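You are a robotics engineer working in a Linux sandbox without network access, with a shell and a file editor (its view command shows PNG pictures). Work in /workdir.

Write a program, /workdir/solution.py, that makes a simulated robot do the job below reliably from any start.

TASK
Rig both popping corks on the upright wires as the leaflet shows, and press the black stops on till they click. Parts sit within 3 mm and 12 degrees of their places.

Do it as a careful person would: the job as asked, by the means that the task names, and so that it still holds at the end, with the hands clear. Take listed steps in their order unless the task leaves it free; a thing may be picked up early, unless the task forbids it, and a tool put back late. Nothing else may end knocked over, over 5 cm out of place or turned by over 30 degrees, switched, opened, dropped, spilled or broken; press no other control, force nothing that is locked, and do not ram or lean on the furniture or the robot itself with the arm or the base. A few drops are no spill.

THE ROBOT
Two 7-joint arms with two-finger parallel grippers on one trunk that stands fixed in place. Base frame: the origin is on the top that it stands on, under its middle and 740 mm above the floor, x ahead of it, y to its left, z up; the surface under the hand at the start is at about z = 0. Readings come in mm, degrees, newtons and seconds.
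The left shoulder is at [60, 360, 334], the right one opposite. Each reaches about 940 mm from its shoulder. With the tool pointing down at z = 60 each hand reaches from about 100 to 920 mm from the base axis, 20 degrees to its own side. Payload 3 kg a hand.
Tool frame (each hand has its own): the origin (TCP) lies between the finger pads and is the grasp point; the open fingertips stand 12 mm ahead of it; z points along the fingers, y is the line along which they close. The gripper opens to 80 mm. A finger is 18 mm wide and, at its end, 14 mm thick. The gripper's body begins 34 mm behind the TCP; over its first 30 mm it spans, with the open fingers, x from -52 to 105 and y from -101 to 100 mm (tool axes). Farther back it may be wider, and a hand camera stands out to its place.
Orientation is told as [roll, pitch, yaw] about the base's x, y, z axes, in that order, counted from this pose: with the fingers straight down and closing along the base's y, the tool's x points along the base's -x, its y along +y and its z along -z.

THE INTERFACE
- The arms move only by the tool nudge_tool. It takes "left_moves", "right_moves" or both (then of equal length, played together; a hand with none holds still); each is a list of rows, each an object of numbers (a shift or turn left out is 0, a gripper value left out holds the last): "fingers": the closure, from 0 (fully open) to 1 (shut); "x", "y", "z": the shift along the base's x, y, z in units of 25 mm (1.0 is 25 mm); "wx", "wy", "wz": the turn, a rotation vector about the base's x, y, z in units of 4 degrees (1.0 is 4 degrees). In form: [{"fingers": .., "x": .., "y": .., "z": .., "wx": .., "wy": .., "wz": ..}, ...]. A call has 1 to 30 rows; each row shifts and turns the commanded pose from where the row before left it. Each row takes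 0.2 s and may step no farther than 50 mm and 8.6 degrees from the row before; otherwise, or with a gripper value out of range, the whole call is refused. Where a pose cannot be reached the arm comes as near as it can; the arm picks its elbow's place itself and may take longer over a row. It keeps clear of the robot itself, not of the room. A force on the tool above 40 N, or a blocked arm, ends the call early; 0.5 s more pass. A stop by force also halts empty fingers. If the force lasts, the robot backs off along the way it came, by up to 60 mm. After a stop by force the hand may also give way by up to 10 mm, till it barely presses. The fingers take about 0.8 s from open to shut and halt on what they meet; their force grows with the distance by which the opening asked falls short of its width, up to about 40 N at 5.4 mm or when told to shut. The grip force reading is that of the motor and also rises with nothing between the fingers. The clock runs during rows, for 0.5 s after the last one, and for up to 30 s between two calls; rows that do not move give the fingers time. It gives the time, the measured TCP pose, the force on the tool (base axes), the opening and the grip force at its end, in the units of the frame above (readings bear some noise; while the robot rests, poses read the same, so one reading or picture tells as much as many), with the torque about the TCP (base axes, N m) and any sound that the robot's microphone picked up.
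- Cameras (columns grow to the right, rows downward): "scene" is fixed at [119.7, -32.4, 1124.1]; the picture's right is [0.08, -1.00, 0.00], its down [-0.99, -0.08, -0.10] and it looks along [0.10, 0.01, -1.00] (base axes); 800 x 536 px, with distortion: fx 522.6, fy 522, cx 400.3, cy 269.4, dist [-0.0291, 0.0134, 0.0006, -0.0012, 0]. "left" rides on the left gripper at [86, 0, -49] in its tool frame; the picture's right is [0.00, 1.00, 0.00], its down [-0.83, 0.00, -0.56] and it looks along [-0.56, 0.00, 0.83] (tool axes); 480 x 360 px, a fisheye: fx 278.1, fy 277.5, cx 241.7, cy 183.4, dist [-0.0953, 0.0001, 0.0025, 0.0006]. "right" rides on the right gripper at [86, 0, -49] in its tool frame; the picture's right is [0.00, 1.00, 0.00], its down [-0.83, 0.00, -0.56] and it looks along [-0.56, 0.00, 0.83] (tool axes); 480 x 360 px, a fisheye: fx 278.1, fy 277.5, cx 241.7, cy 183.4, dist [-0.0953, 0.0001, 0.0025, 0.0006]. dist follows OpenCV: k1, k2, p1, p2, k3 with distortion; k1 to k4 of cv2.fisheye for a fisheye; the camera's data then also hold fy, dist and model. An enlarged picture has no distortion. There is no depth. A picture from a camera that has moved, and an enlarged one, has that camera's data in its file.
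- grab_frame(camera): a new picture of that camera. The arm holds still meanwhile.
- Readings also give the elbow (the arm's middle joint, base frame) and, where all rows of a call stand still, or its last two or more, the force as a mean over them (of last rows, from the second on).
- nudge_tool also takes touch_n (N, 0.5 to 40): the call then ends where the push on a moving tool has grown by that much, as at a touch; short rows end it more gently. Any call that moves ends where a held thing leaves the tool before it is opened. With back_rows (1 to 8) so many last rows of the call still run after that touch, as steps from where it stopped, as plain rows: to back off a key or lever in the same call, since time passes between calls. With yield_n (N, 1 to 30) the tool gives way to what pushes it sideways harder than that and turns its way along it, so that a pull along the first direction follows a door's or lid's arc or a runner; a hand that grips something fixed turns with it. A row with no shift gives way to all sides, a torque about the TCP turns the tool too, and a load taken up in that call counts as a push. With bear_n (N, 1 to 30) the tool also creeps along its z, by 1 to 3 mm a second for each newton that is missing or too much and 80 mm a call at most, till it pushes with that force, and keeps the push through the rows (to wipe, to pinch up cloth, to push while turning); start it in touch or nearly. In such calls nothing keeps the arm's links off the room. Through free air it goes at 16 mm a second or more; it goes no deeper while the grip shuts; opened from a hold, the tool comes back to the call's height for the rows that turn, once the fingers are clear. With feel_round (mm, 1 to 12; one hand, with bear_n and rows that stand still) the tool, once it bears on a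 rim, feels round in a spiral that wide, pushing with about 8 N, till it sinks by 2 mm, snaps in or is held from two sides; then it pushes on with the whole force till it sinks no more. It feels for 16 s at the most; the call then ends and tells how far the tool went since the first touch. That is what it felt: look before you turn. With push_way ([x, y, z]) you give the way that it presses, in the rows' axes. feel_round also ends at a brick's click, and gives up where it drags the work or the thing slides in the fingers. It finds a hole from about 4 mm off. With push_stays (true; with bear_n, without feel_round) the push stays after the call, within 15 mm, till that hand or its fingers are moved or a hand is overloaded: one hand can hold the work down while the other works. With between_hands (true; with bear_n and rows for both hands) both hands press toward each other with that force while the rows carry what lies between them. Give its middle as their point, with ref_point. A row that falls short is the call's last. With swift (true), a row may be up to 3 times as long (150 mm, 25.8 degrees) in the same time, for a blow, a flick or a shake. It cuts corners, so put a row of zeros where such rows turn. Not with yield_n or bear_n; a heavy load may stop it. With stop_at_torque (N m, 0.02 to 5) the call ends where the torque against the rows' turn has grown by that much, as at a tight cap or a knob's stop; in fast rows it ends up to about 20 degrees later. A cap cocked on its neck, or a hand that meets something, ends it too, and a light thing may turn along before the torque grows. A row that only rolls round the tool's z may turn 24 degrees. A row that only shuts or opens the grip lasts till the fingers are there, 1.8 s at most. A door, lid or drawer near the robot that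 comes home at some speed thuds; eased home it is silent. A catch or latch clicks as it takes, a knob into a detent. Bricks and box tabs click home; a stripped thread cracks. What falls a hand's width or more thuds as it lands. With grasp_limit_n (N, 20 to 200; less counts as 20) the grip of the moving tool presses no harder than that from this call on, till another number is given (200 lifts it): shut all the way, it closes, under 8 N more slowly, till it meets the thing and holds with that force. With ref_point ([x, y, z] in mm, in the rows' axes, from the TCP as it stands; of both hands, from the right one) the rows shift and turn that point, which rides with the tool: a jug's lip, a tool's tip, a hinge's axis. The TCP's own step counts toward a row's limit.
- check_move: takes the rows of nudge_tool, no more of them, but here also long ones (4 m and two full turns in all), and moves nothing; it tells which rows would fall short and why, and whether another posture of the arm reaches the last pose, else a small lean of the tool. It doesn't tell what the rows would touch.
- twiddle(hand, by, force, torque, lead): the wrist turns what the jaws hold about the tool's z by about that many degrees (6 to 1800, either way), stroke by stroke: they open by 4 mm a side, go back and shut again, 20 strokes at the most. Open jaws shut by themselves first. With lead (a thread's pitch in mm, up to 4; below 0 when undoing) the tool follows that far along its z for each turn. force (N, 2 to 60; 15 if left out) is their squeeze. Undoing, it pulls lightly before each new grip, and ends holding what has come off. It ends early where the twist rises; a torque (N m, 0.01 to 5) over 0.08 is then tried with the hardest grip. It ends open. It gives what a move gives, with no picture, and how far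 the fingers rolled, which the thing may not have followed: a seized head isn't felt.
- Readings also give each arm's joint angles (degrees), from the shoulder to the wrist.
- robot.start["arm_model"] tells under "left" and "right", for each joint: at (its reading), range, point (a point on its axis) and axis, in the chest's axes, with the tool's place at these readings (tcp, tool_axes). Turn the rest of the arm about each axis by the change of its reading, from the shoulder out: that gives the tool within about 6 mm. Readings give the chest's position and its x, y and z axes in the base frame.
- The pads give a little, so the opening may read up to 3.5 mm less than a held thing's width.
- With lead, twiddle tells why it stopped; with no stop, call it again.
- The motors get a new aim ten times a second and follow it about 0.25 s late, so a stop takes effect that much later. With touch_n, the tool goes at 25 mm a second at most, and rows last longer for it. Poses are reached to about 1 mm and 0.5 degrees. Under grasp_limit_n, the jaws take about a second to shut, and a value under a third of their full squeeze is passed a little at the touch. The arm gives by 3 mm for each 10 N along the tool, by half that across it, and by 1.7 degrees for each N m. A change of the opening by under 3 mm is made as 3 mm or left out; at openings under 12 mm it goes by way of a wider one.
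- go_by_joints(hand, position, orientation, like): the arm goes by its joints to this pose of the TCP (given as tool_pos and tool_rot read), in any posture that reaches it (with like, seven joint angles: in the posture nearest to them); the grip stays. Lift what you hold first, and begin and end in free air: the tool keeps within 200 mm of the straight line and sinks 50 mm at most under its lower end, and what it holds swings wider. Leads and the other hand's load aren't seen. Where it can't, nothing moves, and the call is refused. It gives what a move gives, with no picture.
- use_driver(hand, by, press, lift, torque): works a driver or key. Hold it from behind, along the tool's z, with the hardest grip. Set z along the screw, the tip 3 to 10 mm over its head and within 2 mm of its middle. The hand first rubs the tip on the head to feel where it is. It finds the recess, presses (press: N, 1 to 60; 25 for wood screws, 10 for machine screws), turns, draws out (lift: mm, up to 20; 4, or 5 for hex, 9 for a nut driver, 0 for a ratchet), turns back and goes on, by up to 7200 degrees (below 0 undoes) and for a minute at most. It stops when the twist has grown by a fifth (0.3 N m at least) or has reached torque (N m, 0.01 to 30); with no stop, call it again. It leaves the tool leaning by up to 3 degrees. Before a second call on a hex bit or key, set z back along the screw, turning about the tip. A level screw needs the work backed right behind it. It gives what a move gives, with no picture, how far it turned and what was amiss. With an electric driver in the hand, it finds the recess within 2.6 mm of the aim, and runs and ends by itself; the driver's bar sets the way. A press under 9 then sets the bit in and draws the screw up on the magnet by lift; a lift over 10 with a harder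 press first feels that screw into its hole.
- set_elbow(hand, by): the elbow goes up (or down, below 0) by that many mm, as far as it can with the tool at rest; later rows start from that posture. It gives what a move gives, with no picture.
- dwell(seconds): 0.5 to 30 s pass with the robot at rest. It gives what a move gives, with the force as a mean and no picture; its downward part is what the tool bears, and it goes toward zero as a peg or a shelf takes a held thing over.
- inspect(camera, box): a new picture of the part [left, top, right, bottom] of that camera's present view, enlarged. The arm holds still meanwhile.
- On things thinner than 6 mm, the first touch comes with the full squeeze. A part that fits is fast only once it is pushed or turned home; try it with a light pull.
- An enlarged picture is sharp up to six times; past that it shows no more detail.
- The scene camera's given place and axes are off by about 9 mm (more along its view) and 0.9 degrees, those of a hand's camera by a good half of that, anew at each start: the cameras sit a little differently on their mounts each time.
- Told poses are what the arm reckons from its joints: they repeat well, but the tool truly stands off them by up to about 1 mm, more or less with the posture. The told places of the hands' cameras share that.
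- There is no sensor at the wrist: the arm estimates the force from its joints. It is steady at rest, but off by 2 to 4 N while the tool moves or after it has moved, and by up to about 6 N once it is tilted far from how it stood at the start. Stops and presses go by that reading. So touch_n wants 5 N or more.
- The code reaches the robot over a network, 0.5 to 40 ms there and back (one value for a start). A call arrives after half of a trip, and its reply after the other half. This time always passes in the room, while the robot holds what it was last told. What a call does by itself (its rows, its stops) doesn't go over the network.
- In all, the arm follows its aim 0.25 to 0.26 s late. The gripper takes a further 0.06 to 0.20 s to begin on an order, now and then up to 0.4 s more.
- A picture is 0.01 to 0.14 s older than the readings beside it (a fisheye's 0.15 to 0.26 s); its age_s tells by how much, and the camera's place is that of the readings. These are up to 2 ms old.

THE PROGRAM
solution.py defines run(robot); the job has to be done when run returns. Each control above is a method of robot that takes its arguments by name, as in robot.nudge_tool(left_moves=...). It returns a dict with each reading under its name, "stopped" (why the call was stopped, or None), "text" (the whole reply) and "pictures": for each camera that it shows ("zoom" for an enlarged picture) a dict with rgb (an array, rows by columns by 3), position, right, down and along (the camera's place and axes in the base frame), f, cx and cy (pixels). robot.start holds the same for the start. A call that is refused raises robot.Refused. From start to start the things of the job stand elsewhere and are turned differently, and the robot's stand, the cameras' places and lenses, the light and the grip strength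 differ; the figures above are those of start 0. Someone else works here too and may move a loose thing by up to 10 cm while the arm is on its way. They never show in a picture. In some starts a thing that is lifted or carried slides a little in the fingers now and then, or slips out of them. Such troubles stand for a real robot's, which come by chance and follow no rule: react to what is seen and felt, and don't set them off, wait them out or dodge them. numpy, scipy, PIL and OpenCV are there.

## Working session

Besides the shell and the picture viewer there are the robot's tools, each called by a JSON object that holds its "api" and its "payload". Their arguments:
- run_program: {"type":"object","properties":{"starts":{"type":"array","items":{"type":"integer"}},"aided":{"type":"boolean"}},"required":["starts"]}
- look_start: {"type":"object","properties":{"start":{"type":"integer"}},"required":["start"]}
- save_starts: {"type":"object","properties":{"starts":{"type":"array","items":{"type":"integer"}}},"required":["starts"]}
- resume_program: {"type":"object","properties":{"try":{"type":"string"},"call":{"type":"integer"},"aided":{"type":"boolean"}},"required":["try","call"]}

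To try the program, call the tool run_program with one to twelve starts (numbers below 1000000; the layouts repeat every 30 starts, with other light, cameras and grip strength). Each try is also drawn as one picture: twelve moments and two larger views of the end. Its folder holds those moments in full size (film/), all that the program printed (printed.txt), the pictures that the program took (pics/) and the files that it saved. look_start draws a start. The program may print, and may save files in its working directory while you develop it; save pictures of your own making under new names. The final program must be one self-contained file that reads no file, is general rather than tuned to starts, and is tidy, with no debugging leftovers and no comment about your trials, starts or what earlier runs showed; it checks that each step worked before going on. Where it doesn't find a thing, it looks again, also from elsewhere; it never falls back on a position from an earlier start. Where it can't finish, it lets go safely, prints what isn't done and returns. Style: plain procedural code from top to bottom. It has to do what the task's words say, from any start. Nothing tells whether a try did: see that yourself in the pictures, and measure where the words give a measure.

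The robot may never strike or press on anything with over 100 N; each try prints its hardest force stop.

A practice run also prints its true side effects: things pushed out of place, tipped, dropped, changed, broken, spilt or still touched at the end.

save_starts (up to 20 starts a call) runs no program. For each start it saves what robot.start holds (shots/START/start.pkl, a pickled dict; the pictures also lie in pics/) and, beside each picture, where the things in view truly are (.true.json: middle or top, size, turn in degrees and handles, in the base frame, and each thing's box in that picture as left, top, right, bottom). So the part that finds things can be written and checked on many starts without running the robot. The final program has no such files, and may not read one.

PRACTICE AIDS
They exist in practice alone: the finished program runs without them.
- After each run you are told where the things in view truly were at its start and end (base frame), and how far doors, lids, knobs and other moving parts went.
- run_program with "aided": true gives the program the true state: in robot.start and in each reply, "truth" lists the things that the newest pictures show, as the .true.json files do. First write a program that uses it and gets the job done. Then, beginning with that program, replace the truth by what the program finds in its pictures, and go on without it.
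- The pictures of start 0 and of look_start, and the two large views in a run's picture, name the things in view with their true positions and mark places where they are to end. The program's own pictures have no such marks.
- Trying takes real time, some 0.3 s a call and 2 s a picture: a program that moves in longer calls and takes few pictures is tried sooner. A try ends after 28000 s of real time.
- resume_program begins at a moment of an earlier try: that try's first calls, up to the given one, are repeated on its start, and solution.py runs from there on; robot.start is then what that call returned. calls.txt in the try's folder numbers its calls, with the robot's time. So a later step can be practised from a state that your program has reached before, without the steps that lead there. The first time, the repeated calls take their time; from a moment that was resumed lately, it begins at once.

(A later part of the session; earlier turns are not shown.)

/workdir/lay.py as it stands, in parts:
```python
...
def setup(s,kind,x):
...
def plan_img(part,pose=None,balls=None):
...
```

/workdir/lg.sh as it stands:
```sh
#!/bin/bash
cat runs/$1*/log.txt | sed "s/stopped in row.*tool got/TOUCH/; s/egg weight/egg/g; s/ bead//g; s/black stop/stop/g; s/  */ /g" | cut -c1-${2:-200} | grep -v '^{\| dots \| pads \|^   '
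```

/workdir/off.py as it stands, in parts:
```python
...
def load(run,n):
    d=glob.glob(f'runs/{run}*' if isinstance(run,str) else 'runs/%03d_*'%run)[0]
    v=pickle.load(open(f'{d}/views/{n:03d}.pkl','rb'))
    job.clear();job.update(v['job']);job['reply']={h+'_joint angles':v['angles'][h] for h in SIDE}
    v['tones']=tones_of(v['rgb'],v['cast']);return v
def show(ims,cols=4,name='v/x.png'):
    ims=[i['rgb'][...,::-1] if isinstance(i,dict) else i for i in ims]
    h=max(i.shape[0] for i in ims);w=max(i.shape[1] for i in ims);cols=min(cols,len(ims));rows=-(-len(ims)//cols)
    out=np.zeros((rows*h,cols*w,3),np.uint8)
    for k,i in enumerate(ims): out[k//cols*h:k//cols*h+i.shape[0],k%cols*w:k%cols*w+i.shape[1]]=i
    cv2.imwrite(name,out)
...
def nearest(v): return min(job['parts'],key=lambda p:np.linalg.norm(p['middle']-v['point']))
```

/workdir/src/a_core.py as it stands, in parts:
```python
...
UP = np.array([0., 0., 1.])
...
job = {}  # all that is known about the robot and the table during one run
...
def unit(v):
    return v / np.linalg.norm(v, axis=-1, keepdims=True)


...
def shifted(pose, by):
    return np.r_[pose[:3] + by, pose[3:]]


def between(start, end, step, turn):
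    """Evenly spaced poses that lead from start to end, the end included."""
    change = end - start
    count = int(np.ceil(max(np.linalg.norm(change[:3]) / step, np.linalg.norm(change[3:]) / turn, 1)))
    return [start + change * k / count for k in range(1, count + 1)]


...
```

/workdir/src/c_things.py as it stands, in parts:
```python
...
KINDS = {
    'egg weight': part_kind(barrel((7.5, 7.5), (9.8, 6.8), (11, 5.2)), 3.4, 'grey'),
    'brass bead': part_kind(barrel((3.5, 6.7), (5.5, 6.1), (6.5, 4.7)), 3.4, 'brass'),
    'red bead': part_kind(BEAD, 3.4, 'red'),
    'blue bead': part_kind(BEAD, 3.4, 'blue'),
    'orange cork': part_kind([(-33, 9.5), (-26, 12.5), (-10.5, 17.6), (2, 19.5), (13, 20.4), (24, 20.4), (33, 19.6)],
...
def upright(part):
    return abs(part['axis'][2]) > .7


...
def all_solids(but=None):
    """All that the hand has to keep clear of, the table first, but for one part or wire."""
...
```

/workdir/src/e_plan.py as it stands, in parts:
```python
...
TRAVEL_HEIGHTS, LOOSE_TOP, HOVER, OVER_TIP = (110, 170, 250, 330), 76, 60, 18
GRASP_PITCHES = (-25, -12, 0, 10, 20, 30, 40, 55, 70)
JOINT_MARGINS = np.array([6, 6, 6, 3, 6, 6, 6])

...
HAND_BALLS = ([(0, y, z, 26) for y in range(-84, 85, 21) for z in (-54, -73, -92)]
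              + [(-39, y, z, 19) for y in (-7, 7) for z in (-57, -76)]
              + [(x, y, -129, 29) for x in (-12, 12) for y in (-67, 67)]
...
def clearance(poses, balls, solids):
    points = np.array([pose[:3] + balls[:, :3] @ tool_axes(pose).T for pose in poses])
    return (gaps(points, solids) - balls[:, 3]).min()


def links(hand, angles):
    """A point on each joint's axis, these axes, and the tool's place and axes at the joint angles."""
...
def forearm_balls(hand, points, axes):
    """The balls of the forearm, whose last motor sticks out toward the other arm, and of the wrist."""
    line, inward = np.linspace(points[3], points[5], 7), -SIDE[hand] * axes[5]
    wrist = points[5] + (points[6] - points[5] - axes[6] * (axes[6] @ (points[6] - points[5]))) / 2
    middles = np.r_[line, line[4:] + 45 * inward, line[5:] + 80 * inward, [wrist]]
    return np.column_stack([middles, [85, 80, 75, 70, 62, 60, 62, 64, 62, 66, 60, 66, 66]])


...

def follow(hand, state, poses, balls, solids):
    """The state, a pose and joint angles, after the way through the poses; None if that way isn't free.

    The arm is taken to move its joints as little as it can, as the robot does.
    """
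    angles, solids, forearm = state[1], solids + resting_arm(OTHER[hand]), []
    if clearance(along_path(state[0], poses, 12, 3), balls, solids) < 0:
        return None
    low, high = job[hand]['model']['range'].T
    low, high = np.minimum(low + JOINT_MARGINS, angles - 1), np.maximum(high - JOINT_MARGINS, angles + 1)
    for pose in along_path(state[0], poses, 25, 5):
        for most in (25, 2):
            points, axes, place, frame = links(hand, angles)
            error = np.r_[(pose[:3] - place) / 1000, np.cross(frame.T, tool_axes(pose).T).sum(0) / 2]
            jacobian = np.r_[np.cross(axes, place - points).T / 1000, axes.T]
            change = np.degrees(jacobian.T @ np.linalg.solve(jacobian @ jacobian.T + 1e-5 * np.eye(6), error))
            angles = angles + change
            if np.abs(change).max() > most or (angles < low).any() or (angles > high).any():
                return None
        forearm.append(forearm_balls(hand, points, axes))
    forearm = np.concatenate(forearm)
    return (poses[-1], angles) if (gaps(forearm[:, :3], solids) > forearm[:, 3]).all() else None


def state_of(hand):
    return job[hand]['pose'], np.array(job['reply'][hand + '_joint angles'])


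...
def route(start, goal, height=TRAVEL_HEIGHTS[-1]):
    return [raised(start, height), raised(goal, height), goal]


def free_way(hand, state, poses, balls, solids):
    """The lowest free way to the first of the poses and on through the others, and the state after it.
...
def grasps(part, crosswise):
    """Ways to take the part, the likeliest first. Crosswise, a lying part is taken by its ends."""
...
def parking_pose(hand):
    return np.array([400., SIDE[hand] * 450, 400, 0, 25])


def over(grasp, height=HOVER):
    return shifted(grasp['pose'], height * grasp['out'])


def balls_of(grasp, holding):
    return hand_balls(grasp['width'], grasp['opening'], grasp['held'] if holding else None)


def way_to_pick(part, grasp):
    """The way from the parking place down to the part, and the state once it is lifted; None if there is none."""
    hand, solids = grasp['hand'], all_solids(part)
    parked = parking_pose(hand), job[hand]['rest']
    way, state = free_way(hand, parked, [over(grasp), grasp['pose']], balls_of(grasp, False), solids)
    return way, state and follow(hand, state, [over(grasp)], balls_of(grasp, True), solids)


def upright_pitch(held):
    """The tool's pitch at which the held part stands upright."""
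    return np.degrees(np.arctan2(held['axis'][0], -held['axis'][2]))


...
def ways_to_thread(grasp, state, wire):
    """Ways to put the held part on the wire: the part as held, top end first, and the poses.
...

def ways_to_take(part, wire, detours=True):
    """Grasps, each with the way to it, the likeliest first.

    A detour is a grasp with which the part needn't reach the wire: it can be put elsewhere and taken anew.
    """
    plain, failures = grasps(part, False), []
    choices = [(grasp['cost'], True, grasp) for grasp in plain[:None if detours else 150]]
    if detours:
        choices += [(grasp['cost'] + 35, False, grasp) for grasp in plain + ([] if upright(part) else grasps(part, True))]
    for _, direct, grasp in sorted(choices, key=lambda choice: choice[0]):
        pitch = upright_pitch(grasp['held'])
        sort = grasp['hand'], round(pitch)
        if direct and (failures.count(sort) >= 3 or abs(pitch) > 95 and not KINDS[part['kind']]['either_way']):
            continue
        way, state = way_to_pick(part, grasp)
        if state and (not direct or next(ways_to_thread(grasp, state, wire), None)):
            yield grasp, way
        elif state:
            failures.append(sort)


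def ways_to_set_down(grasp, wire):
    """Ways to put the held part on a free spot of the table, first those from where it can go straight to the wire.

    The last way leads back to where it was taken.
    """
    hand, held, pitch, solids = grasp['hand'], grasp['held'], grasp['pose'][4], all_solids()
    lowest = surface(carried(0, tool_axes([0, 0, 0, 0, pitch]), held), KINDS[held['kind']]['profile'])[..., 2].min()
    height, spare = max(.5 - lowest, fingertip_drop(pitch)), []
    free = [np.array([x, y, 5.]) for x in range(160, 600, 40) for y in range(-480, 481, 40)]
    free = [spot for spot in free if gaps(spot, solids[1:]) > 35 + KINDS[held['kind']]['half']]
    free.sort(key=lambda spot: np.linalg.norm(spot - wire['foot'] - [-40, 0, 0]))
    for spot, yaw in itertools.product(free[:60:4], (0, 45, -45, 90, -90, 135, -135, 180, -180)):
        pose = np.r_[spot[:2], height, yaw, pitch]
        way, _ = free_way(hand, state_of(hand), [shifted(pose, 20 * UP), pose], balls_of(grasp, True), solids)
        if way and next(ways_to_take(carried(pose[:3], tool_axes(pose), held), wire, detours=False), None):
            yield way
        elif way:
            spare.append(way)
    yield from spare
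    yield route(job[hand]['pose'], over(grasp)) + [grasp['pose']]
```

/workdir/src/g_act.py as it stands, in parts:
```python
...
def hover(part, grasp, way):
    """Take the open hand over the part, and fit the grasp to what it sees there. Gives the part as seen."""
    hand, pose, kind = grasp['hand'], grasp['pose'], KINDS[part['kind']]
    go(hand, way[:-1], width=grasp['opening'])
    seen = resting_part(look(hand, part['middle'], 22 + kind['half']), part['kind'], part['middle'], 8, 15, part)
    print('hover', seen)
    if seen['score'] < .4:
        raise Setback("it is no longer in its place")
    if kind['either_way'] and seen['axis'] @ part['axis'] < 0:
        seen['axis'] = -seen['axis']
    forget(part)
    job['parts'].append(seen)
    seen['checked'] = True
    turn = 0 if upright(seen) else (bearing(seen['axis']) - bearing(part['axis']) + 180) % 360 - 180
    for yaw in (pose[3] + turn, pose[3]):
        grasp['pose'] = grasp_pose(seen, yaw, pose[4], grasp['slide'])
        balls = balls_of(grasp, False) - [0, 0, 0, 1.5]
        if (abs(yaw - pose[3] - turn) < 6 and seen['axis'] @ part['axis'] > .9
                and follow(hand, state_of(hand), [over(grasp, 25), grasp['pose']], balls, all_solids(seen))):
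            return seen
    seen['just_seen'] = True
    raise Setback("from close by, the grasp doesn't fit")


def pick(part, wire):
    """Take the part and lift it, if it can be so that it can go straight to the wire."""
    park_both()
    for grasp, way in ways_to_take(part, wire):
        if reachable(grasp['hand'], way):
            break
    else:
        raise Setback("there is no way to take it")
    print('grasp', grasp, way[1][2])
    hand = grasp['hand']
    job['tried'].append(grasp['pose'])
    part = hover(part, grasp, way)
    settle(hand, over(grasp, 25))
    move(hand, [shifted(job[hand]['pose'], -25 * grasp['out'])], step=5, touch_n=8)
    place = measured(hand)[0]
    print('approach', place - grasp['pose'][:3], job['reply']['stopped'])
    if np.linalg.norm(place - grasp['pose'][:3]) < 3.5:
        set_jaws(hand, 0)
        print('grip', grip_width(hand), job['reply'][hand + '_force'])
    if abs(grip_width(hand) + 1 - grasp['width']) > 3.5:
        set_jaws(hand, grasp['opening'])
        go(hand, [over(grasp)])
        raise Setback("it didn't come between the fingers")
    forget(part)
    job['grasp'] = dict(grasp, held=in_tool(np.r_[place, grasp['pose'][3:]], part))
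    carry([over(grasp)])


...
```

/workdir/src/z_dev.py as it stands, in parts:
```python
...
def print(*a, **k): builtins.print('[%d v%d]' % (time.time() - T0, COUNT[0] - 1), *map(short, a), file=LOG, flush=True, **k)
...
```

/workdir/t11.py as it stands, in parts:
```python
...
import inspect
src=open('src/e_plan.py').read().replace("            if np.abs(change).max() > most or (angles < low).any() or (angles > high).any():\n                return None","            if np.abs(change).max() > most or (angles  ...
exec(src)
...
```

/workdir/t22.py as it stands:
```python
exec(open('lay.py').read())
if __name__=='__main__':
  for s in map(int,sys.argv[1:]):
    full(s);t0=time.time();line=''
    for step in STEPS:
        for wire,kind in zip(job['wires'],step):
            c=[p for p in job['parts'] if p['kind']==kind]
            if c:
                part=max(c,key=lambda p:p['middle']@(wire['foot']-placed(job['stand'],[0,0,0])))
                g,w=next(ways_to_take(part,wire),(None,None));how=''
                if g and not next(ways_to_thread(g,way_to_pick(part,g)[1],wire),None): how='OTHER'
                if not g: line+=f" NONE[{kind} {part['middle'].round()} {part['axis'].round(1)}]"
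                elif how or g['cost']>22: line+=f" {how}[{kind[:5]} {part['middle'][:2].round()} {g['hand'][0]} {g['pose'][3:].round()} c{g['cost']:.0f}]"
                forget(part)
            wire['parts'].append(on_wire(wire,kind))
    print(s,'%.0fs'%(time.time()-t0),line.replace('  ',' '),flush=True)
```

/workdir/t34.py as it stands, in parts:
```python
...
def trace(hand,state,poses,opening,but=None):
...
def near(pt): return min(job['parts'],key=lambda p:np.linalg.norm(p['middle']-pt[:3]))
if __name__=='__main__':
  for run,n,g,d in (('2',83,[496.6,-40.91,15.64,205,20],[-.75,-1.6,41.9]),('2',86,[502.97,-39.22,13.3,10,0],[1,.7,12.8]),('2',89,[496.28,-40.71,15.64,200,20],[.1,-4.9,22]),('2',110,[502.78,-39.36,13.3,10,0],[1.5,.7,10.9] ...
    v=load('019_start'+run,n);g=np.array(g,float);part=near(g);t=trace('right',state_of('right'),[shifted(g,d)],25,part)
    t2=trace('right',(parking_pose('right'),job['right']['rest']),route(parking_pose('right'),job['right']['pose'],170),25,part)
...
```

```bash
cd /workdir && cat > t37.py <<'EOF'
exec(open('t34.py').read().split("if __name__")[0])
import re
for run in '246':
  L=open(f'runs/019_start{run}/log.txt').read().split('\n')
  for i,l in enumerate(L):
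    if 'approach' in l and 'stopped' in l:
        n=int(re.search(r' v(\d+)\]',l)[1]);d=np.array(re.search(r'approach \[(.*?)\]',l)[1].split(),float)
        v=load('019_start'+run,n)
        if 'right [' not in L[i-2]: continue
        g=np.array(re.search(r'right \[(.*?)\]',L[i-2])[1].split(),float)
        t=trace('right',state_of('right'),[shifted(g,d)],25)
        P,A,_,_=links('right',t[-1][4]);f=unit(P[5]-P[3]);f=A[4]*np.sign(A[4]@f);e=np.cross(A[5],f)
        tips=[np.array([(w['foot']+192*UP-P[5])@u for u in (A[5],f,e)]) for w in job['wires']]
        q=min(tips,key=lambda q:np.hypot(q[1],q[2])+max(abs(q[0]-60)-60,0))
        print(run,n,g[3:].round(),'inward %.0f fwd %.0f side %.0f r %.0f'%(*q,np.hypot(q[1],q[2])),l[l.index('):')+2:][:50])
EOF
OMP_NUM_THREADS=1 python t37.py
cat > t38.py <<'EOF'
exec(open('lay.py').read());exec(open('t34.py').read().split("if __name__")[0].split('\n',1)[1])
ims=[]
for s,kind,x in ((2,'red bead',498),(18,'brass bead',385)):
    part=setup(s,kind,x);ims.append(plan_img(part));R=[];print(job['stand'],job['leaflet'])
    G=grasps(part,False);print(len(G),sorted(set((round(g['pose'][3])%360,round(g['pose'][4])) for g in G)))
    seen=set()
    for g in G:
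        k=(g['hand'],*g['pose'][3:].round())
        if k in seen: continue
        seen.add(k);P=parking_pose(g['hand'])
        t=trace(g['hand'],(P,job[g['hand']]['rest']),route(P,g['pose'],250),25,part)
        lo,hi=job[g['hand']]['model']['range'].T
        R.append((round(t[-1][0]),t[-1][1],k,round(g['cost']),round(min(min((e[4]-lo).min(),(hi-e[4]).min()) for e in t))))
    for r in sorted(R,reverse=True)[:14]: print(' ',*[str(np.array(x).tolist()) for x in r])
show(ims,2)
EOF
OMP_NUM_THREADS=1 python t38.py
```

```text
2 83 [205.  20.] inward 57 fwd 36 side -44 r 57  the force on the tool changed by as much as was a
2 86 [10.  0.] inward 101 fwd 49 side -10 r 50  the arm was blocked (forearm on something outside
2 89 [200.  20.] inward 59 fwd 20 side -57 r 61  the arm was blocked (hand on something outside); 
2 92 [10.  0.] inward 104 fwd 45 side -17 r 48  the arm was blocked; the commanded pose is now th
2 95 [200.  20.] inward 61 fwd 20 side -56 r 59  the force on the tool changed by as much as was a
2 98 [10.  0.] inward 105 fwd 45 side -14 r 47  the arm was blocked; the commanded pose is now th
2 101 [200.  20.] inward 60 fwd 14 side -59 r 61  the arm was blocked; the commanded pose is now th
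2 104 [10.  0.] inward 106 fwd 43 side -19 r 48  the arm was blocked; the commanded pose is now th
2 107 [200.  20.] inward 60 fwd 17 side -56 r 58  the force on the tool changed by as much as was a
2 110 [10.  0.] inward 102 fwd 47 side -11 r 48  the arm was blocked; the commanded pose is now th
2 113 [200.  20.] inward 58 fwd 19 side -61 r 64  the arm was blocked (hand on something outside); 
2 116 [10.  0.] inward 104 fwd 46 side -14 r 48  the arm was blocked (forearm on something outside
2 119 [200.  20.] inward 55 fwd 16 side -69 r 71  the arm was blocked; the commanded pose is now th
4 41 [20. 10.] inward 74 fwd 46 side 22 r 51  the arm was blocked (forearm on something outside
4 44 [20. 10.] inward 74 fwd 47 side 21 r 51  the arm was blocked (forearm on something outside
4 47 [15. 10.] inward 73 fwd 48 side 14 r 50  the arm was blocked (forearm on something outside
4 103 [ 78. -25.] inward 23 fwd 11 side 229 r 230  the force on the tool changed by as much as was a
6 58 [-20.   0.] inward 119 fwd 33 side 14 r 36  the arm was blocked; the commanded pose is now th
6 61 [-20.   0.] inward 120 fwd 32 side 11 r 34  the arm was blocked (forearm on something outside
6 116 [235.  30.] inward 81 fwd 41 side 29 r 50  the arm was blocked (forearm on something outside
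6 121 [235.  30.] inward 82 fwd 44 side 26 r 51  the arm was blocked (forearm on something outside
[390. -60.   0.] [ 564.43 -209.32   10.  ]
248 [(5, -12), (10, -12), (10, 0), (15, -12), (15, 0), (20, -12), (20, 0), (30, 10), (145, 10), (150, 10)]
  -9 11 ['left', '150.0', '10.0'] 46 -107
  -13 11 ['left', '30.0', '10.0'] 56 41
  -16 11 ['left', '145.0', '10.0'] 35 -98
  -17 11 ['right', '30.0', '10.0'] 51 41
  -20 11 ['right', '20.0', '0.0'] 26 39
  -21 9 ['right', '15.0', '0.0'] 9 38
  -22 9 ['right', '10.0', '0.0'] 9 38
  -25 9 ['left', '5.0', '-12.0'] 27 36
  -27 9 ['left', '10.0', '-12.0'] 14 31
  -29 9 ['left', '15.0', '-12.0'] 14 26
  -32 11 ['left', '20.0', '-12.0'] 58 22
  -32 9 ['right', '145.0', '10.0'] 30 37
  -33 9 ['right', '150.0', '10.0'] 41 36
  -36 11 ['left', '15.0', '0.0'] 13 39
[290.  40.   0.] [428.06  35.72   2.  ]
584 [(0, -12), (0, 0), (0, 10), (5, -12), (5, 0), (5, 10), (10, -12), (10, 0), (10, 10), (15, -12), (15, 0), (15, 10), (20, -12), (20, 0), (20, 10), (25, 0), (25, 10), (30, 0), (145, 10), (150, 10), (195, 20), (325, -12), (355, 10)]
  5 12 ['left', '10.0', '-12.0'] 10 0
  5 12 ['left', '5.0', '-12.0'] 10 3
  5 12 ['left', '-35.0', '-12.0'] 30 17
  3 12 ['left', '0.0', '-12.0'] 40 6
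  3 11 ['left', '15.0', '-12.0'] 10 -4
  -1 11 ['left', '20.0', '-12.0'] 15 -7
  -2 9 ['right', '-5.0', '10.0'] 44 35
  -3 11 ['right', '5.0', '10.0'] 24 35
  -3 11 ['right', '0.0', '10.0'] 24 35
  -4 11 ['right', '10.0', '10.0'] 24 35
  -5 11 ['right', '15.0', '10.0'] 24 35
  -6 11 ['right', '25.0', '10.0'] 16 35
  -6 11 ['right', '20.0', '10.0'] 21 35
  -10 9 ['left', '-5.0', '10.0'] 39 31
```

View /workdir/v/x.png

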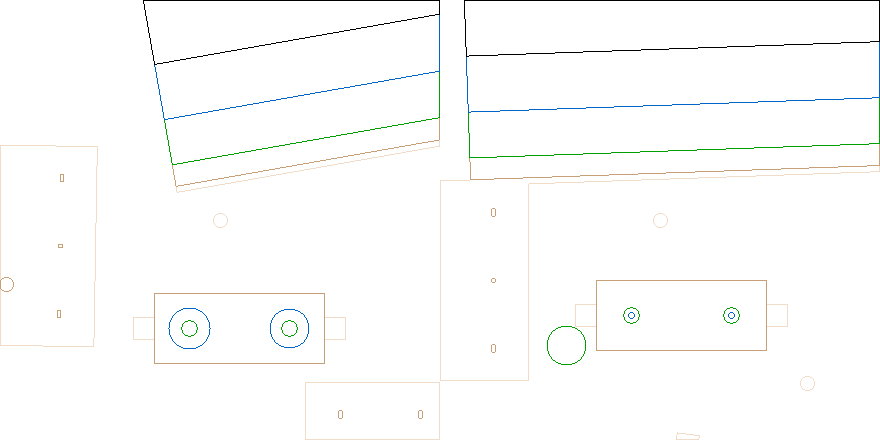

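```bash
cd /workdir && cat > sub.py <<'EOF'
def sub(p,*pairs):
    s=open(p).read()
    for a,b in pairs:
        assert a in s,(p,a)
        s=s.replace(a,b)
    open(p,'w').write(s)
def cut(p,a,b,new):
    s=open(p).read();i=s.index(a);j=s.index(b,i+1) if b else len(s)
    open(p,'w').write(s[:i]+new+s[j:])
EOF
python - <<'EOF'
from sub import *
E='src/e_plan.py'
sub(E,("[(-39, y, z, 19) for y in (-7, 7) for z in (-57, -76)]","[(x, y, z, 12) for x in (-30, -43) for y in (-10, 10) for z in (-54, -67, -80)]"),
("(-25, -12, 0, 10, 20, 30, 40, 55, 70)","(-25, -12, 0, 7, 14, 21, 30, 40, 55, 70)"),
("[85, 80, 75, 70, 62, 60, 62, 64, 62, 66, 60, 66, 66]","[85, 80, 75, 70, 62, 60, 62, 64, 62, 64, 60, 62, 64]"),
("def follow(hand, state, poses, balls, solids):","def follow(hand, state, poses, balls, solids, slack=0):"),
("    The arm is taken to move its joints as little as it can, as the robot does.\n","    The arm is taken to move its joints as little as it can, as the robot does. The slack is how much\n    of its margin the forearm may use up.\n"),
("> forearm[:, 3]).all()","> forearm[:, 3] - slack).all()"),
("JOINT_MARGINS = ","FOREARM_MARGIN = 12\nJOINT_MARGINS = "))
cut(E,"def way_to_pick","def upright_pitch",'''def way_to_pick(part, grasp, slack):
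    """The way from the parking place down to the part, and the state once it is lifted; None if there is none."""
    hand, solids, balls = grasp['hand'], all_solids(part), balls_of(grasp, False)
    if clearance(between(grasp['pose'], over(grasp), 12, 3), balls_of(grasp, True), solids) >= 0:
        way, state = free_way(hand, (parking_pose(hand), job[hand]['rest']), [over(grasp)], balls, solids)
        if way and follow(hand, state, [grasp['pose']], balls, solids, slack):
            return way + [grasp['pose']], state
    return None, None


''')
cut(E,"def ways_to_take","def ways_to_set_down",'''def ways_to_take(part, wire, detours=True):
    """Grasps, each with the way to it, the likeliest first.

    A detour is a grasp with which the part needn't reach the wire: it can be put elsewhere and taken anew.
    """
    plain, failures = grasps(part, False), []
    choices = [(grasp['cost'], True, 4, grasp) for grasp in plain[:None if detours else 150]]
    if detours:
        choices += [(grasp['cost'] + 35, False, 4, grasp) for grasp in plain + ([] if upright(part) else grasps(part, True))]
        choices += [(cost + 25, direct, FOREARM_MARGIN, grasp) for cost, direct, _, grasp in choices]
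    for _, direct, slack, grasp in sorted(choices, key=lambda choice: choice[0]):
        pitch = upright_pitch(grasp['held'])
        sort = grasp['hand'], round(pitch)
        if direct and (failures.count(sort) >= 3 or abs(pitch) > 95 and not KINDS[part['kind']]['either_way']):
            continue
        way, state = way_to_pick(part, grasp, slack)
        if state and (not direct or next(ways_to_thread(grasp, state, wire), None)):
            yield grasp, way
        elif state:
            failures.append(sort)


''')
sub('src/g_act.py',("balls, all_solids(seen))):","balls, all_solids(seen), FOREARM_MARGIN + 1.5)):"))
sub('t22.py',("way_to_pick(part,g)[1]","way_to_pick(part,g,12)[1]"),("elif how or g['cost']>22:","elif (how:=how+'TIGHT'*(not way_to_pick(part,g,4)[1])) or g['cost']>22:"))
EOF
export OMP_NUM_THREADS=1; (python t22.py 2 15 & python t22.py 18 8; wait) | sort -n; cat > t39.py <<'EOF'
exec(open('lay.py').read())
import cProfile,pstats
part=setup(17,'brass bead',150)
cProfile.run("next(ways_to_take(part,job['wires'][1]))",'v/prof')
pstats.Stats('v/prof').sort_stats('cumtime').print_stats(14)
EOF
python t39.py | grep -v '^$' | cut -c1-130
```

```text
2 38s  TIGHT[red b [498. -41.] l [5. 7.] c38]
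8 33s  [green [441. 76.] r [202. -12.] c40] OTHER[black [ 458. -100.] r [-35. 21.] c19]
15 33s 
18 57s  OTHER[black [ 209. -272.] r [ 0. 40.] c10]
Fri Jan  1 20:57:15 2027    v/prof
         11556658 function calls (11556657 primitive calls) in 18.426 seconds
   Ordered by: cumulative time
   List reduced from 144 to 14 due to restriction <14>
   ncalls  tottime  percall  cumtime  percall filename:lineno(function)
        1    0.000    0.000   18.426   18.426 {built-in method builtins.exec}
        1    0.005    0.005   18.426   18.426 <string>:1(<module>)
        2    0.015    0.008   18.421    9.211 src/e_plan.py:239(ways_to_take)
      2/1    0.000    0.000   18.421   18.421 {built-in method builtins.next}
      490    0.009    0.000   14.889    0.030 src/e_plan.py:195(way_to_pick)
      459    0.045    0.000   12.539    0.027 src/e_plan.py:105(free_way)
    10389    0.847    0.000    9.121    0.001 src/e_plan.py:31(clearance)
    10430    2.173    0.000    7.424    0.001 src/c_things.py:110(gaps)
      451    0.369    0.001    7.149    0.016 src/e_plan.py:62(follow)
    41720    4.434    0.000    4.530    0.000 src/c_things.py:114(<genexpr>)
        1    0.049    0.049    3.456    3.456 src/e_plan.py:154(grasps)
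     7200    0.049    0.000    1.985    0.000 src/e_plan.py:146(grasp_pose)
    19398    0.070    0.000    1.902    0.000 src/a_core.py:55(axes_along)
```

```bash
cd /workdir && cat src/*.py > solution.py && cat > st.sh <<'EOF'
#!/bin/bash
for d in runs/$1_*; do echo "-- $d"; ./lg.sh ${d#runs/}/../${d#runs/} 400 2>/dev/null >/dev/null; sed "s/stopped in row.*tool got/TOUCH/; s/egg weight/egg/g; s/ bead//g; s/black stop/stop/g; s/  */ /g; s/; the commanded.*//" $d/log.txt | awk '/ held /{h=1} / lower .*True/&&p~/ held /{print "   miss",$0} /The [a-z]*( cork)?:|SLID|set down|Giving|Look|lacks|END|Traceback|Error|approach.*(TOUCH|stopped)|couldn/{print} {p=$0}' | cut -c1-${2:-150}; done
EOF
chmod +x st.sh
```

```text
(no output)
```

{"api": "run_program", "payload": {"starts": [2,18,8,7,21,22], "aided": true}}

```text
start 2: the program ran to its end; ended at 717 s after 493 calls; force stops 0; side effects: none; picture: runs/021_start2/film.png
truly, at the start (base frame, mm): egg weight middle [456.0, -82.0, 11.0], turned -60.0 degrees; brass bead middle [449.0, -175.0, 7.0], turned 8.0 degrees; orange popping cork middle [236.0, -201.0, 43.0], turned -34.0 degrees; red bead middle [498.0, -41.0, 7.0], turned -103.0 degrees; egg weight middle [383.0, 180.0, 21.0], turned 109.0 degrees; brass bead middle [305.0, -62.0, 7.0], turned -69.0 degrees; green popping cork middle [350.0, 341.0, 33.0], turned -111.0 degrees; blue bead middle [434.0, 173.0, 17.0], turned -82.0 degrees; line stop middle [291.0, -400.0, 7.0], turned 13.0 degrees; line stop middle [452.0, -418.0, 7.0], turned -114.0 degrees; cork leaflet middle [657.0, -193.0, 133.0], turned -80.0 degrees; cork peg board middle [473.0, 159.0, 9.0], turned -91.0 degrees
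truly, at the end (base frame, mm): egg weight middle [390.0, -110.0, 61.0], turned -53.0 degrees; brass bead middle [390.0, -110.0, 79.0], turned 46.0 degrees; orange popping cork middle [390.0, -11.0, 118.0], turned -39.0 degrees; red bead middle [390.0, -11.0, 158.0], turned 93.0 degrees; egg weight middle [391.0, -10.0, 61.0], turned 109.0 degrees; brass bead middle [390.0, -10.0, 79.0], turned -67.0 degrees; green popping cork middle [391.0, -110.0, 118.0], turned -110.0 degrees; blue bead middle [390.0, -110.0, 158.0], turned -82.0 degrees; line stop middle [390.0, -10.0, 193.0], turned -11.0 degrees; line stop middle [390.0, -110.0, 193.0], turned -45.0 degrees; bead peg board middle [320.0, -271.0, 9.0], turned -91.0 degrees

start 18: the program ran to its end; ended at 910 s after 574 calls; force stops 0; side effects: none; picture: runs/021_start18/film.png
truly, at the start (base frame, mm): egg weight middle [202.0, 23.0, 11.0], turned 128.0 degrees; brass bead middle [132.0, 3.0, 7.0], turned 163.0 degrees; orange popping cork middle [83.0, -16.0, 33.0], turned -107.0 degrees; red bead middle [222.0, -86.0, 7.0], turned 7.0 degrees; egg weight middle [325.0, 268.0, 21.0], turned 30.0 degrees; brass bead middle [385.0, 61.0, 7.0], turned 173.0 degrees; green popping cork middle [260.0, 155.0, 33.0], turned 64.0 degrees; blue bead middle [152.0, 147.0, 7.0], turned 28.0 degrees; line stop middle [209.0, -272.0, 17.0], turned -180.0 degrees; line stop middle [165.0, 34.0, 7.0], turned 83.0 degrees; cork leaflet middle [522.0, 39.0, 133.0], turned -88.0 degrees
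truly, at the end (base frame, mm): egg weight middle [290.0, -11.0, 61.0], turned 135.0 degrees; brass bead middle [290.0, -11.0, 79.0], turned 123.0 degrees; orange popping cork middle [291.0, 90.0, 118.0], turned -29.0 degrees; red bead middle [290.0, 90.0, 158.0], turned 76.0 degrees; egg weight middle [289.0, 90.0, 61.0], turned -66.0 degrees; brass bead middle [291.0, 90.0, 79.0], turned 172.0 degrees; green popping cork middle [290.0, -10.0, 118.0], turned 4.0 degrees; blue bead middle [290.0, -10.0, 158.0], turned 98.0 degrees; line stop middle [290.0, -10.0, 193.0], turned -86.0 degrees; line stop middle [290.0, 90.0, 193.0], turned 154.0 degrees; cork peg board middle [257.0, 313.0, 9.0], turned -64.0 degrees

start 8: the program ran to its end; ended at 829 s after 557 calls; force stops 0; side effects: none; picture: runs/021_start8/film.png
truly, at the start (base frame, mm): egg weight middle [150.0, 141.0, 11.0], turned -34.0 degrees; brass bead middle [236.0, -189.0, 7.0], turned -13.0 degrees; orange popping cork middle [337.0, -82.0, 33.0], turned -9.0 degrees; red bead middle [199.0, -6.0, 7.0], turned -170.0 degrees; egg weight middle [517.0, 67.0, 11.0], turned -160.0 degrees; brass bead middle [281.0, 13.0, 7.0], turned -92.0 degrees; green popping cork middle [441.0, 76.0, 20.0], turned 22.0 degrees; blue bead middle [431.0, 297.0, 7.0], turned 113.0 degrees; line stop middle [458.0, -100.0, 7.0], turned 61.0 degrees; line stop middle [394.0, -408.0, 17.0], turned -76.0 degrees; cork leaflet middle [653.0, -123.0, 133.0], turned -87.0 degrees; cork peg board middle [380.0, 175.0, 9.0], turned -90.0 degrees; bead peg board middle [395.0, -315.0, 9.0], turned -127.0 degrees
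truly, at the end (base frame, mm): egg weight middle [390.0, -11.0, 61.0], turned -23.0 degrees; brass bead middle [390.0, -110.0, 79.0], turned 20.0 degrees; orange popping cork middle [390.0, -11.0, 118.0], turned -77.0 degrees; red bead middle [390.0, -11.0, 158.0], turned -179.0 degrees; egg weight middle [390.0, -110.0, 61.0], turned 76.0 degrees; brass bead middle [390.0, -11.0, 79.0], turned -81.0 degrees; green popping cork middle [389.0, -109.0, 118.0], turned 171.0 degrees; blue bead middle [389.0, -110.0, 158.0], turned 114.0 degrees; line stop middle [458.0, -100.0, 7.0], turned 61.0 degrees; line stop middle [394.0, -408.0, 17.0], turned -76.0 degrees; bead peg board middle [395.0, -315.0, 9.0], turned -127.0 degrees

start 7: the program ran to its end; ended at 756 s after 498 calls; force stops 1, the hardest at 52 N; side effects: none; picture: runs/021_start7/film.png
truly, at the start (base frame, mm): egg weight middle [156.0, 96.0, 11.0], turned 97.0 degrees; brass bead middle [165.0, -244.0, 7.0], turned -81.0 degrees; orange popping cork middle [431.0, 15.0, 33.0], turned 80.0 degrees; red bead middle [172.0, -67.0, 7.0], turned -27.0 degrees; egg weight middle [275.0, 151.0, 11.0], turned -55.0 degrees; brass bead middle [215.0, 168.0, 7.0], turned -29.0 degrees; green popping cork middle [389.0, 367.0, 33.0], turned 68.0 degrees; blue bead middle [366.0, 427.0, 7.0], turned -177.0 degrees; line stop middle [202.0, 36.0, 7.0], turned -19.0 degrees; line stop middle [210.0, -299.0, 7.0], turned -43.0 degrees; cork leaflet middle [637.0, 47.0, 133.0], turned -88.0 degrees; cork peg board middle [330.0, 275.0, 9.0], turned -90.0 degrees; bead peg board middle [330.0, -195.0, 9.0], turned -90.0 degrees
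truly, at the end (base frame, mm): egg weight middle [340.0, -10.0, 61.0], turned 95.0 degrees; brass bead middle [340.0, -11.0, 79.0], turned -96.0 degrees; orange popping cork middle [339.0, 91.0, 118.0], turned 84.0 degrees; red bead middle [340.0, 91.0, 158.0], turned -33.0 degrees; egg weight middle [341.0, 90.0, 61.0], turned -123.0 degrees; brass bead middle [340.0, 90.0, 79.0], turned -38.0 degrees; green popping cork middle [340.0, -9.0, 118.0], turned 72.0 degrees; blue bead middle [340.0, -9.0, 158.0], turned -173.0 degrees; line stop middle [340.0, 90.0, 193.0], turned 89.0 degrees; line stop middle [340.0, -10.0, 193.0], turned 23.0 degrees; cork peg board middle [330.0, 275.0, 9.0], turned -90.0 degrees

start 21: the program ran to its end; ended at 893 s after 620 calls; force stops 0; side effects: none; picture: runs/021_start21/film.png
truly, at the start (base frame, mm): egg weight middle [531.0, 243.0, 11.0], turned 62.0 degrees; brass bead middle [401.0, -480.0, 7.0], turned -11.0 degrees; orange popping cork middle [289.0, -231.0, 43.0], turned -178.0 degrees; red bead middle [199.0, -369.0, 7.0], turned -153.0 degrees; egg weight middle [189.0, 136.0, 11.0], turned -25.0 degrees; brass bead middle [212.0, -28.0, 7.0], turned 156.0 degrees; green popping cork middle [366.0, 189.0, 43.0], turned 152.0 degrees; blue bead middle [422.0, 40.0, 6.0], turned -32.0 degrees; line stop middle [473.0, -56.0, 7.0], turned 130.0 degrees; line stop middle [519.0, -210.0, 7.0], turned -18.0 degrees; cork leaflet middle [689.0, -185.0, 133.0], turned -88.0 degrees
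truly, at the end (base frame, mm): egg weight middle [389.0, -10.0, 61.0], turned 65.0 degrees; orange popping cork middle [389.0, -9.0, 118.0], turned 175.0 degrees; red bead middle [390.0, -10.0, 158.0], turned -142.0 degrees; egg weight middle [389.0, -110.0, 61.0], turned -21.0 degrees; brass bead middle [390.0, -10.0, 79.0], turned 122.0 degrees; green popping cork middle [389.0, -110.0, 118.0], turned 158.0 degrees; blue bead middle [389.0, -110.0, 158.0], turned 114.0 degrees; line stop middle [390.0, -10.0, 193.0], turned 34.0 degrees; line stop middle [390.0, -110.0, 193.0], turned -60.0 degrees; bead peg board middle [376.0, -283.0, 9.0], turned -89.0 degrees

start 22: the program ran to its end; ended at 818 s after 547 calls; force stops 0; side effects: none; picture: runs/021_start22/film.png
truly, at the start (base frame, mm): egg weight middle [345.0, 16.0, 11.0], turned -3.0 degrees; brass bead middle [229.0, -375.0, 17.0], turned -8.0 degrees; orange popping cork middle [508.0, -345.0, 33.0], turned -156.0 degrees; red bead middle [145.0, -219.0, 7.0], turned 110.0 degrees; egg weight middle [355.0, -106.0, 11.0], turned -10.0 degrees; brass bead middle [435.0, 25.0, 7.0], turned 35.0 degrees; green popping cork middle [209.0, 249.0, 33.0], turned 42.0 degrees; blue bead middle [74.0, 106.0, 7.0], turned -132.0 degrees; line stop middle [396.0, -36.0, 7.0], turned -113.0 degrees; line stop middle [413.0, -209.0, 7.0], turned 96.0 degrees; cork leaflet middle [577.0, -50.0, 133.0], turned -93.0 degrees; bead peg board middle [290.0, -395.0, 9.0], turned -112.0 degrees
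truly, at the end (base frame, mm): egg weight middle [290.0, -60.0, 61.0], turned -42.0 degrees; orange popping cork middle [290.0, -60.0, 118.0], turned -100.0 degrees; red bead middle [290.0, -60.0, 158.0], turned 103.0 degrees; egg weight middle [290.0, -160.0, 61.0], turned -11.0 degrees; brass bead middle [290.0, -60.0, 79.0], turned 40.0 degrees; green popping cork middle [290.0, -159.0, 118.0], turned 56.0 degrees; blue bead middle [290.0, -159.0, 158.0], turned -139.0 degrees; line stop middle [290.0, -60.0, 193.0], turned 90.0 degrees; line stop middle [290.0, -160.0, 193.0], turned 6.0 degrees; bead peg board middle [290.0, -395.0, 9.0], turned -112.0 degrees
```

```bash
cd /workdir; ./st.sh 021 170
```

```text
-- runs/021_start18
[121 v33] The egg: it is no longer in its place.
[605 v105] The stop: it has to be taken anew to reach the wire.
[616 v106] set down [160. 120. 15.43 135. -12. ] 250.00
[664 v110] The stop: it has to be taken anew to reach the wire.
[670 v111] set down [160. 120. 16.44 -45. 21. ] 110.00
[802 v123] The stop: it has to be taken anew to reach the wire.
[830 v124] set down [ 400. -320. 16.67 0. 40. ] 110.00
[894 v132] END 910.40
-- runs/021_start2
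[543 v98] The stop: it has to be taken anew to reach the wire.
[545 v99] set down [280. 0. 15.96 135. 21. ] 250.00
[682 v115] END 716.60
-- runs/021_start21
[217 v49] The brass: it is no longer in its place.
[362 v73] held [ -9.41 15.98 150. ] still (0.57 [ -9.81 15.62 149.45]) slid (0.88 [ -9.17 14.29 150.7 ]) SLID
[583 v96] The blue: it slipped out of the fingers.
[661 v117] approach [0.85 0.59 1.35] TOUCH
[721 v126] The stop: it has to be taken anew to reach the wire.
[725 v127] set down [280. 0. 15.95 -45. -25. ] 250.00
[874 v143] END 892.50
-- runs/021_start22
[592 v97] The stop: it has to be taken anew to reach the wire.
[604 v97] set down [ 400. -200. 16.32 -45. 14. ] 110.00
[637 v100] The stop: it is no longer in its place.
[724 v115] The stop: it has to be taken anew to reach the wire.
[731 v115] set down [ 440. -440. 14.53 0. 7. ] 110.00
[802 v123] END 818.00
-- runs/021_start7
[165 v41] The egg: it is no longer in its place.
[667 v113] held [ -7.51 6.32 -120.1 ] still (-0.19 [ -6.98 7.12 -119.91]) slid (0.77 [ -5.6 8.04 -122.43]) SLID
[714 v117] END 755.60
-- runs/021_start8
[383 v75] The green cork: it has to be taken anew to reach the wire.
[418 v76] set down [ 240. -120. 20.72 -45. -12. ] 250.00
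[460 v80] held [ 2.08 0.63 -109.19] still (0.87 [ 2.27 0.53 -109.93]) slid (1.18 [ 3.19 0.02 -110.07]) SLID
[461 v80] The green cork: it has to be taken anew to reach the wire.
[489 v81] set down [ 240. -120. 18.65 0. 21. ] 110.00
[680 v107] The stop: there is no way to take it.
[688 v109] The stop: there is no way to take it.
[696 v111] The stop: there is no way to take it.
[703 v113] The stop: there is no way to take it.
[710 v115] The stop: there is no way to take it.
[717 v117] The stop: there is no way to take it.
[724 v119] The stop: there is no way to take it.
[732 v121] The stop: there is no way to take it.
[739 v123] The stop: there is no way to take it.
[746 v125] The stop: there is no way to take it.
[754 v127] The stop: there is no way to take it.
[762 v129] The stop: there is no way to take it.
[770 v131] The stop: there is no way to take it.
[777 v133] The stop: there is no way to take it.
[784 v135] The stop: there is no way to take it.
[791 v137] The stop: there is no way to take it.
[791 v137] Giving up: the stop couldn't be put on its wire.
[791 v137] The wire by the orange dot still lacks: stop.
[791 v137] The wire by the green dot still lacks: stop.
[791 v137] END 829.20
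```

```bash
cd /workdir && ./lg.sh 021_start7 190 | sed -n '/===== stop/,$p' | tail -16; echo; ./lg.sh 021_start21 190 | sed -n '/===== blue/,/===== stop/p' | cut -c1-170; echo;  ./lg.sh 021_start8 190 | sed -n '/===== stop/,$p' | head -5; sed -n '/turn left/,/=====/p' runs/021_start8/log.txt | sed -n 3,5p
```

```text
[619 v111] glance right {stop [ 210.42 -298.2 6.45] [ 0.72 -0.7 -0. ] 0.79} {stop [ 209.66 -298.85 6.45] [ 0.72 -0.69 0. ] 0.79}
[653 v111] grasp {left [ 207.5 -296.76 16.15 -32.03 30. ] 0 12.90 28.19 {stop [-7.39 -0. 6.93] [-0.87 -0. -0.5 ] 0.79 True} [ 0.42 -0.27 0.87] 36.48} 110.00
[659 v112] hover {stop [ 210.08 -298.68 6.47] [ 0.72 -0.69 0. ] 0.70}
[663 v112] approach [-0.41 0.11 -0.45] None
[664 v112] grip 12.20 (0.70 -3.40 2.40)
[667 v113] held [ -7.51 6.32 -120.1 ] still (-0.19 [ -6.98 7.12 -119.91]) slid (0.77 [ -5.6 8.04 -122.43]) SLID
[668 v113] way -165.00 -57.57 110.00
[687 v115] wire 0.86 [ -0.99 -0.41 192. ] [-0.55 -0.24 0. ]
[688 v116] held [ -5.6 8.04 -122.43] still (0.68 [ -5.58 8.01 -122.4 ]) slid (0.76 [ -4.85 7.49 -122.76]) 
[697 v116] lower [ -1.19 -0.21 182.73] False (-1.50 -2.20 7.80) None
[699 v116] lower [ -0.86 -0.61 181.2 ] True (-0.80 -2.40 2.90) snap
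[700 v116] let go None
[711 v117] sits stop 0.81 [-0.21 -0.58 -0.55]
[714 v117] The wire by the orange dot is rigged.
[714 v117] The wire by the green dot is rigged.
[714 v117] END 755.60

[559 v93] ===== blue
[567 v95] glance left {blue [420.54 39.4 7. ] [-0.84 0.55 -0. ] 1.03} {blue [420.84 40.21 7. ] [0.53 0.85 0. ] 1.05}
[571 v95] grasp {left [ 423.62 43.75 14.9 -128.12 -12. ] -4.50 14 27.40 {blue [-2.76 0. 8.67] [ 0.98 -0. -0.21] 1.05 True} [0.13 0.16 0.98] 25.66} 110.00
[577 v96] hover {blue [421.7 40.29 7.06] [ 0.53 0.85 -0. ] 1.09}
[581 v96] approach [-0.19 0.38 -0.5 ] None
[581 v96] grip 12.20 (0.00 -2.10 2.10)
[583 v96] The blue: it slipped out of the fingers.
[642 v116] glance left {blue [414.91 36.71 7. ] [0. 0. 1.] 1.21} {blue [414.87 37.39 7.01] [0. 0. 1.] 1.17}
[649 v116] grasp {right [416.41 41.62 15.95 250. -25. ] -4.50 14 25.40 {blue [-0.3 0. 10. ] [-0.42 0. -0.91] 1.17 True} [0.14 0.4 0.91] 64.07} 170.00
[658 v117] hover {blue [416.11 36.68 7.42] [0. 0. 1.] 1.12}
[661 v117] approach [0.85 0.59 1.35] TOUCH
[662 v117] grip 12.90 (11.30 -1.90 -0.10)
[664 v118] held [ -0.67 11.21 -155. ] still (0.89 [ -0.52 11.41 -155.09]) slid (0.95 [ -0.68 11.59 -154.04]) 
[665 v118] way 30.00 -24.91 250.00
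[685 v120] wire 0.64 [ 1.46 0.65 192. ] [ 1.12 0.05 -0. ]
[686 v121] held [ -0.52 11.41 -155.09] still (0.92 [ -0.47 11.53 -154.94]) slid (1.00 [ -1.96 12.68 -152.43]) 
[695 v121] lower [ 1.82 0.95 173.68] False (5.90 4.70 2.50) None
[696 v121] let go None
[700 v122] sits blue 1.03 [-0.06 -0.33 1.38]
[700 v122] ===== stop

[674 v105] ===== stop
[678 v107] glance right {stop [457.66 -99.81 6.45] [0.46 0.89 0. ] 0.73} {stop [ 457.41 -100.31 6.46] [0.48 0.88 0. ] 0.76}
[680 v107] The stop: there is no way to take it.
[686 v109] glance right {stop [ 457.41 -100.31 6.46] [0.48 0.88 0. ] 0.76 True} {stop [ 457.52 -100.5 6.46] [0.49 0.87 0. ] 0.78}
[688 v109] The stop: there is no way to take it.
[389.78 -60.51   0.06]
[ 558.04 -129.57    3.  ]
([ 394. -316.  -37.] [380. 176.   0.])
```

```bash
cd /workdir && cat > t40.py <<'EOF'
exec(open('lay.py').read());exec(open('t34.py').read().split("if __name__")[0].split('\n',1)[1])
v=load('021_start8',107);part=nearest(v);print(part,job['parts'],job['boards'])
show([plan_img(part),v['rgb'][...,::-1]],2)
for cw in (False,True):
    G=grasps(part,cw);print(len(G),sorted(set((round(g['pose'][3])%360,round(g['pose'][4])) for g in G)))
    seen=set();R=[]
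    for g in G:
        k=(g['hand'],*g['pose'][3:].round(),g['out'] is UP)
        if k in seen: continue
        seen.add(k);P=parking_pose(g['hand'])
        t=trace(g['hand'],(P,job[g['hand']]['rest']),route(P,over(g),250)+[g['pose']],25,part)
        lo,hi=job[g['hand']]['model']['range'].T
        R.append((round(t[-1][0]),t[-1][1],k,round(g['cost']),'joint',round(min(min((e[4]-lo).min(),(hi-e[4]).min()) for e in t)),'hand',round(min(e[2] for e in t[:-1]),1),'held',round(clearance(between(g['pose'], over(g), 12, 3), balls_of(g, True), all_solids(part)),1)))
    for r in sorted(R,reverse=True)[:10]: print(' ',*[str(np.array(x).tolist()) for x in r])
EOF
OMP_NUM_THREADS=1 python t40.py
```

```text
{'kind': 'black stop', 'middle': array([ 443.92, -101.45,    6.44]), 'axis': array([-0.06, -1.  , -0.  ]), 'score': np.float64(0.5484205476501646)} [{'kind': 'black stop', 'middle': array([ 394.22, -408.04,   16.09]), 'axis': array([ 0.24, -0.97, -0.04]), 'score': np.float64(0.7833650942901142)}, {'kind': 'black stop', 'middle': array([ 443.92, -101.45,    6.44]), 'axis': array([-0.06, -1.  , -0.  ]), 'score': np.float64(0.5484205476501646)}] [array([ 394., -316.,  -37.]), array([380., 176.,   0.])]
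0 []
16 [(189, -12)]
  -9 11 ['left', '-171.0', '-12.0', 'True'] 74 joint 32 hand -1.3 held -1.3
  -9 11 ['left', '-171.0', '-12.0', 'False'] 68 joint 32 hand 0.2 held 1.1
  -14 9 ['right', '-171.0', '-12.0', 'True'] 67 joint -102 hand -1.3 held -1.3
  -14 9 ['left', '189.0', '-12.0', 'True'] 76 joint -134 hand -1.3 held -1.3
  -14 9 ['left', '189.0', '-12.0', 'False'] 70 joint -133 hand 0.2 held 1.1
  -15 9 ['right', '-171.0', '-12.0', 'False'] 61 joint -101 hand 0.2 held 1.1
  -16 6 ['right', '189.0', '-12.0', 'True'] 67 joint 25 hand -1.3 held -1.3
  -16 6 ['right', '189.0', '-12.0', 'False'] 61 joint 26 hand 0.2 held 1.1
```

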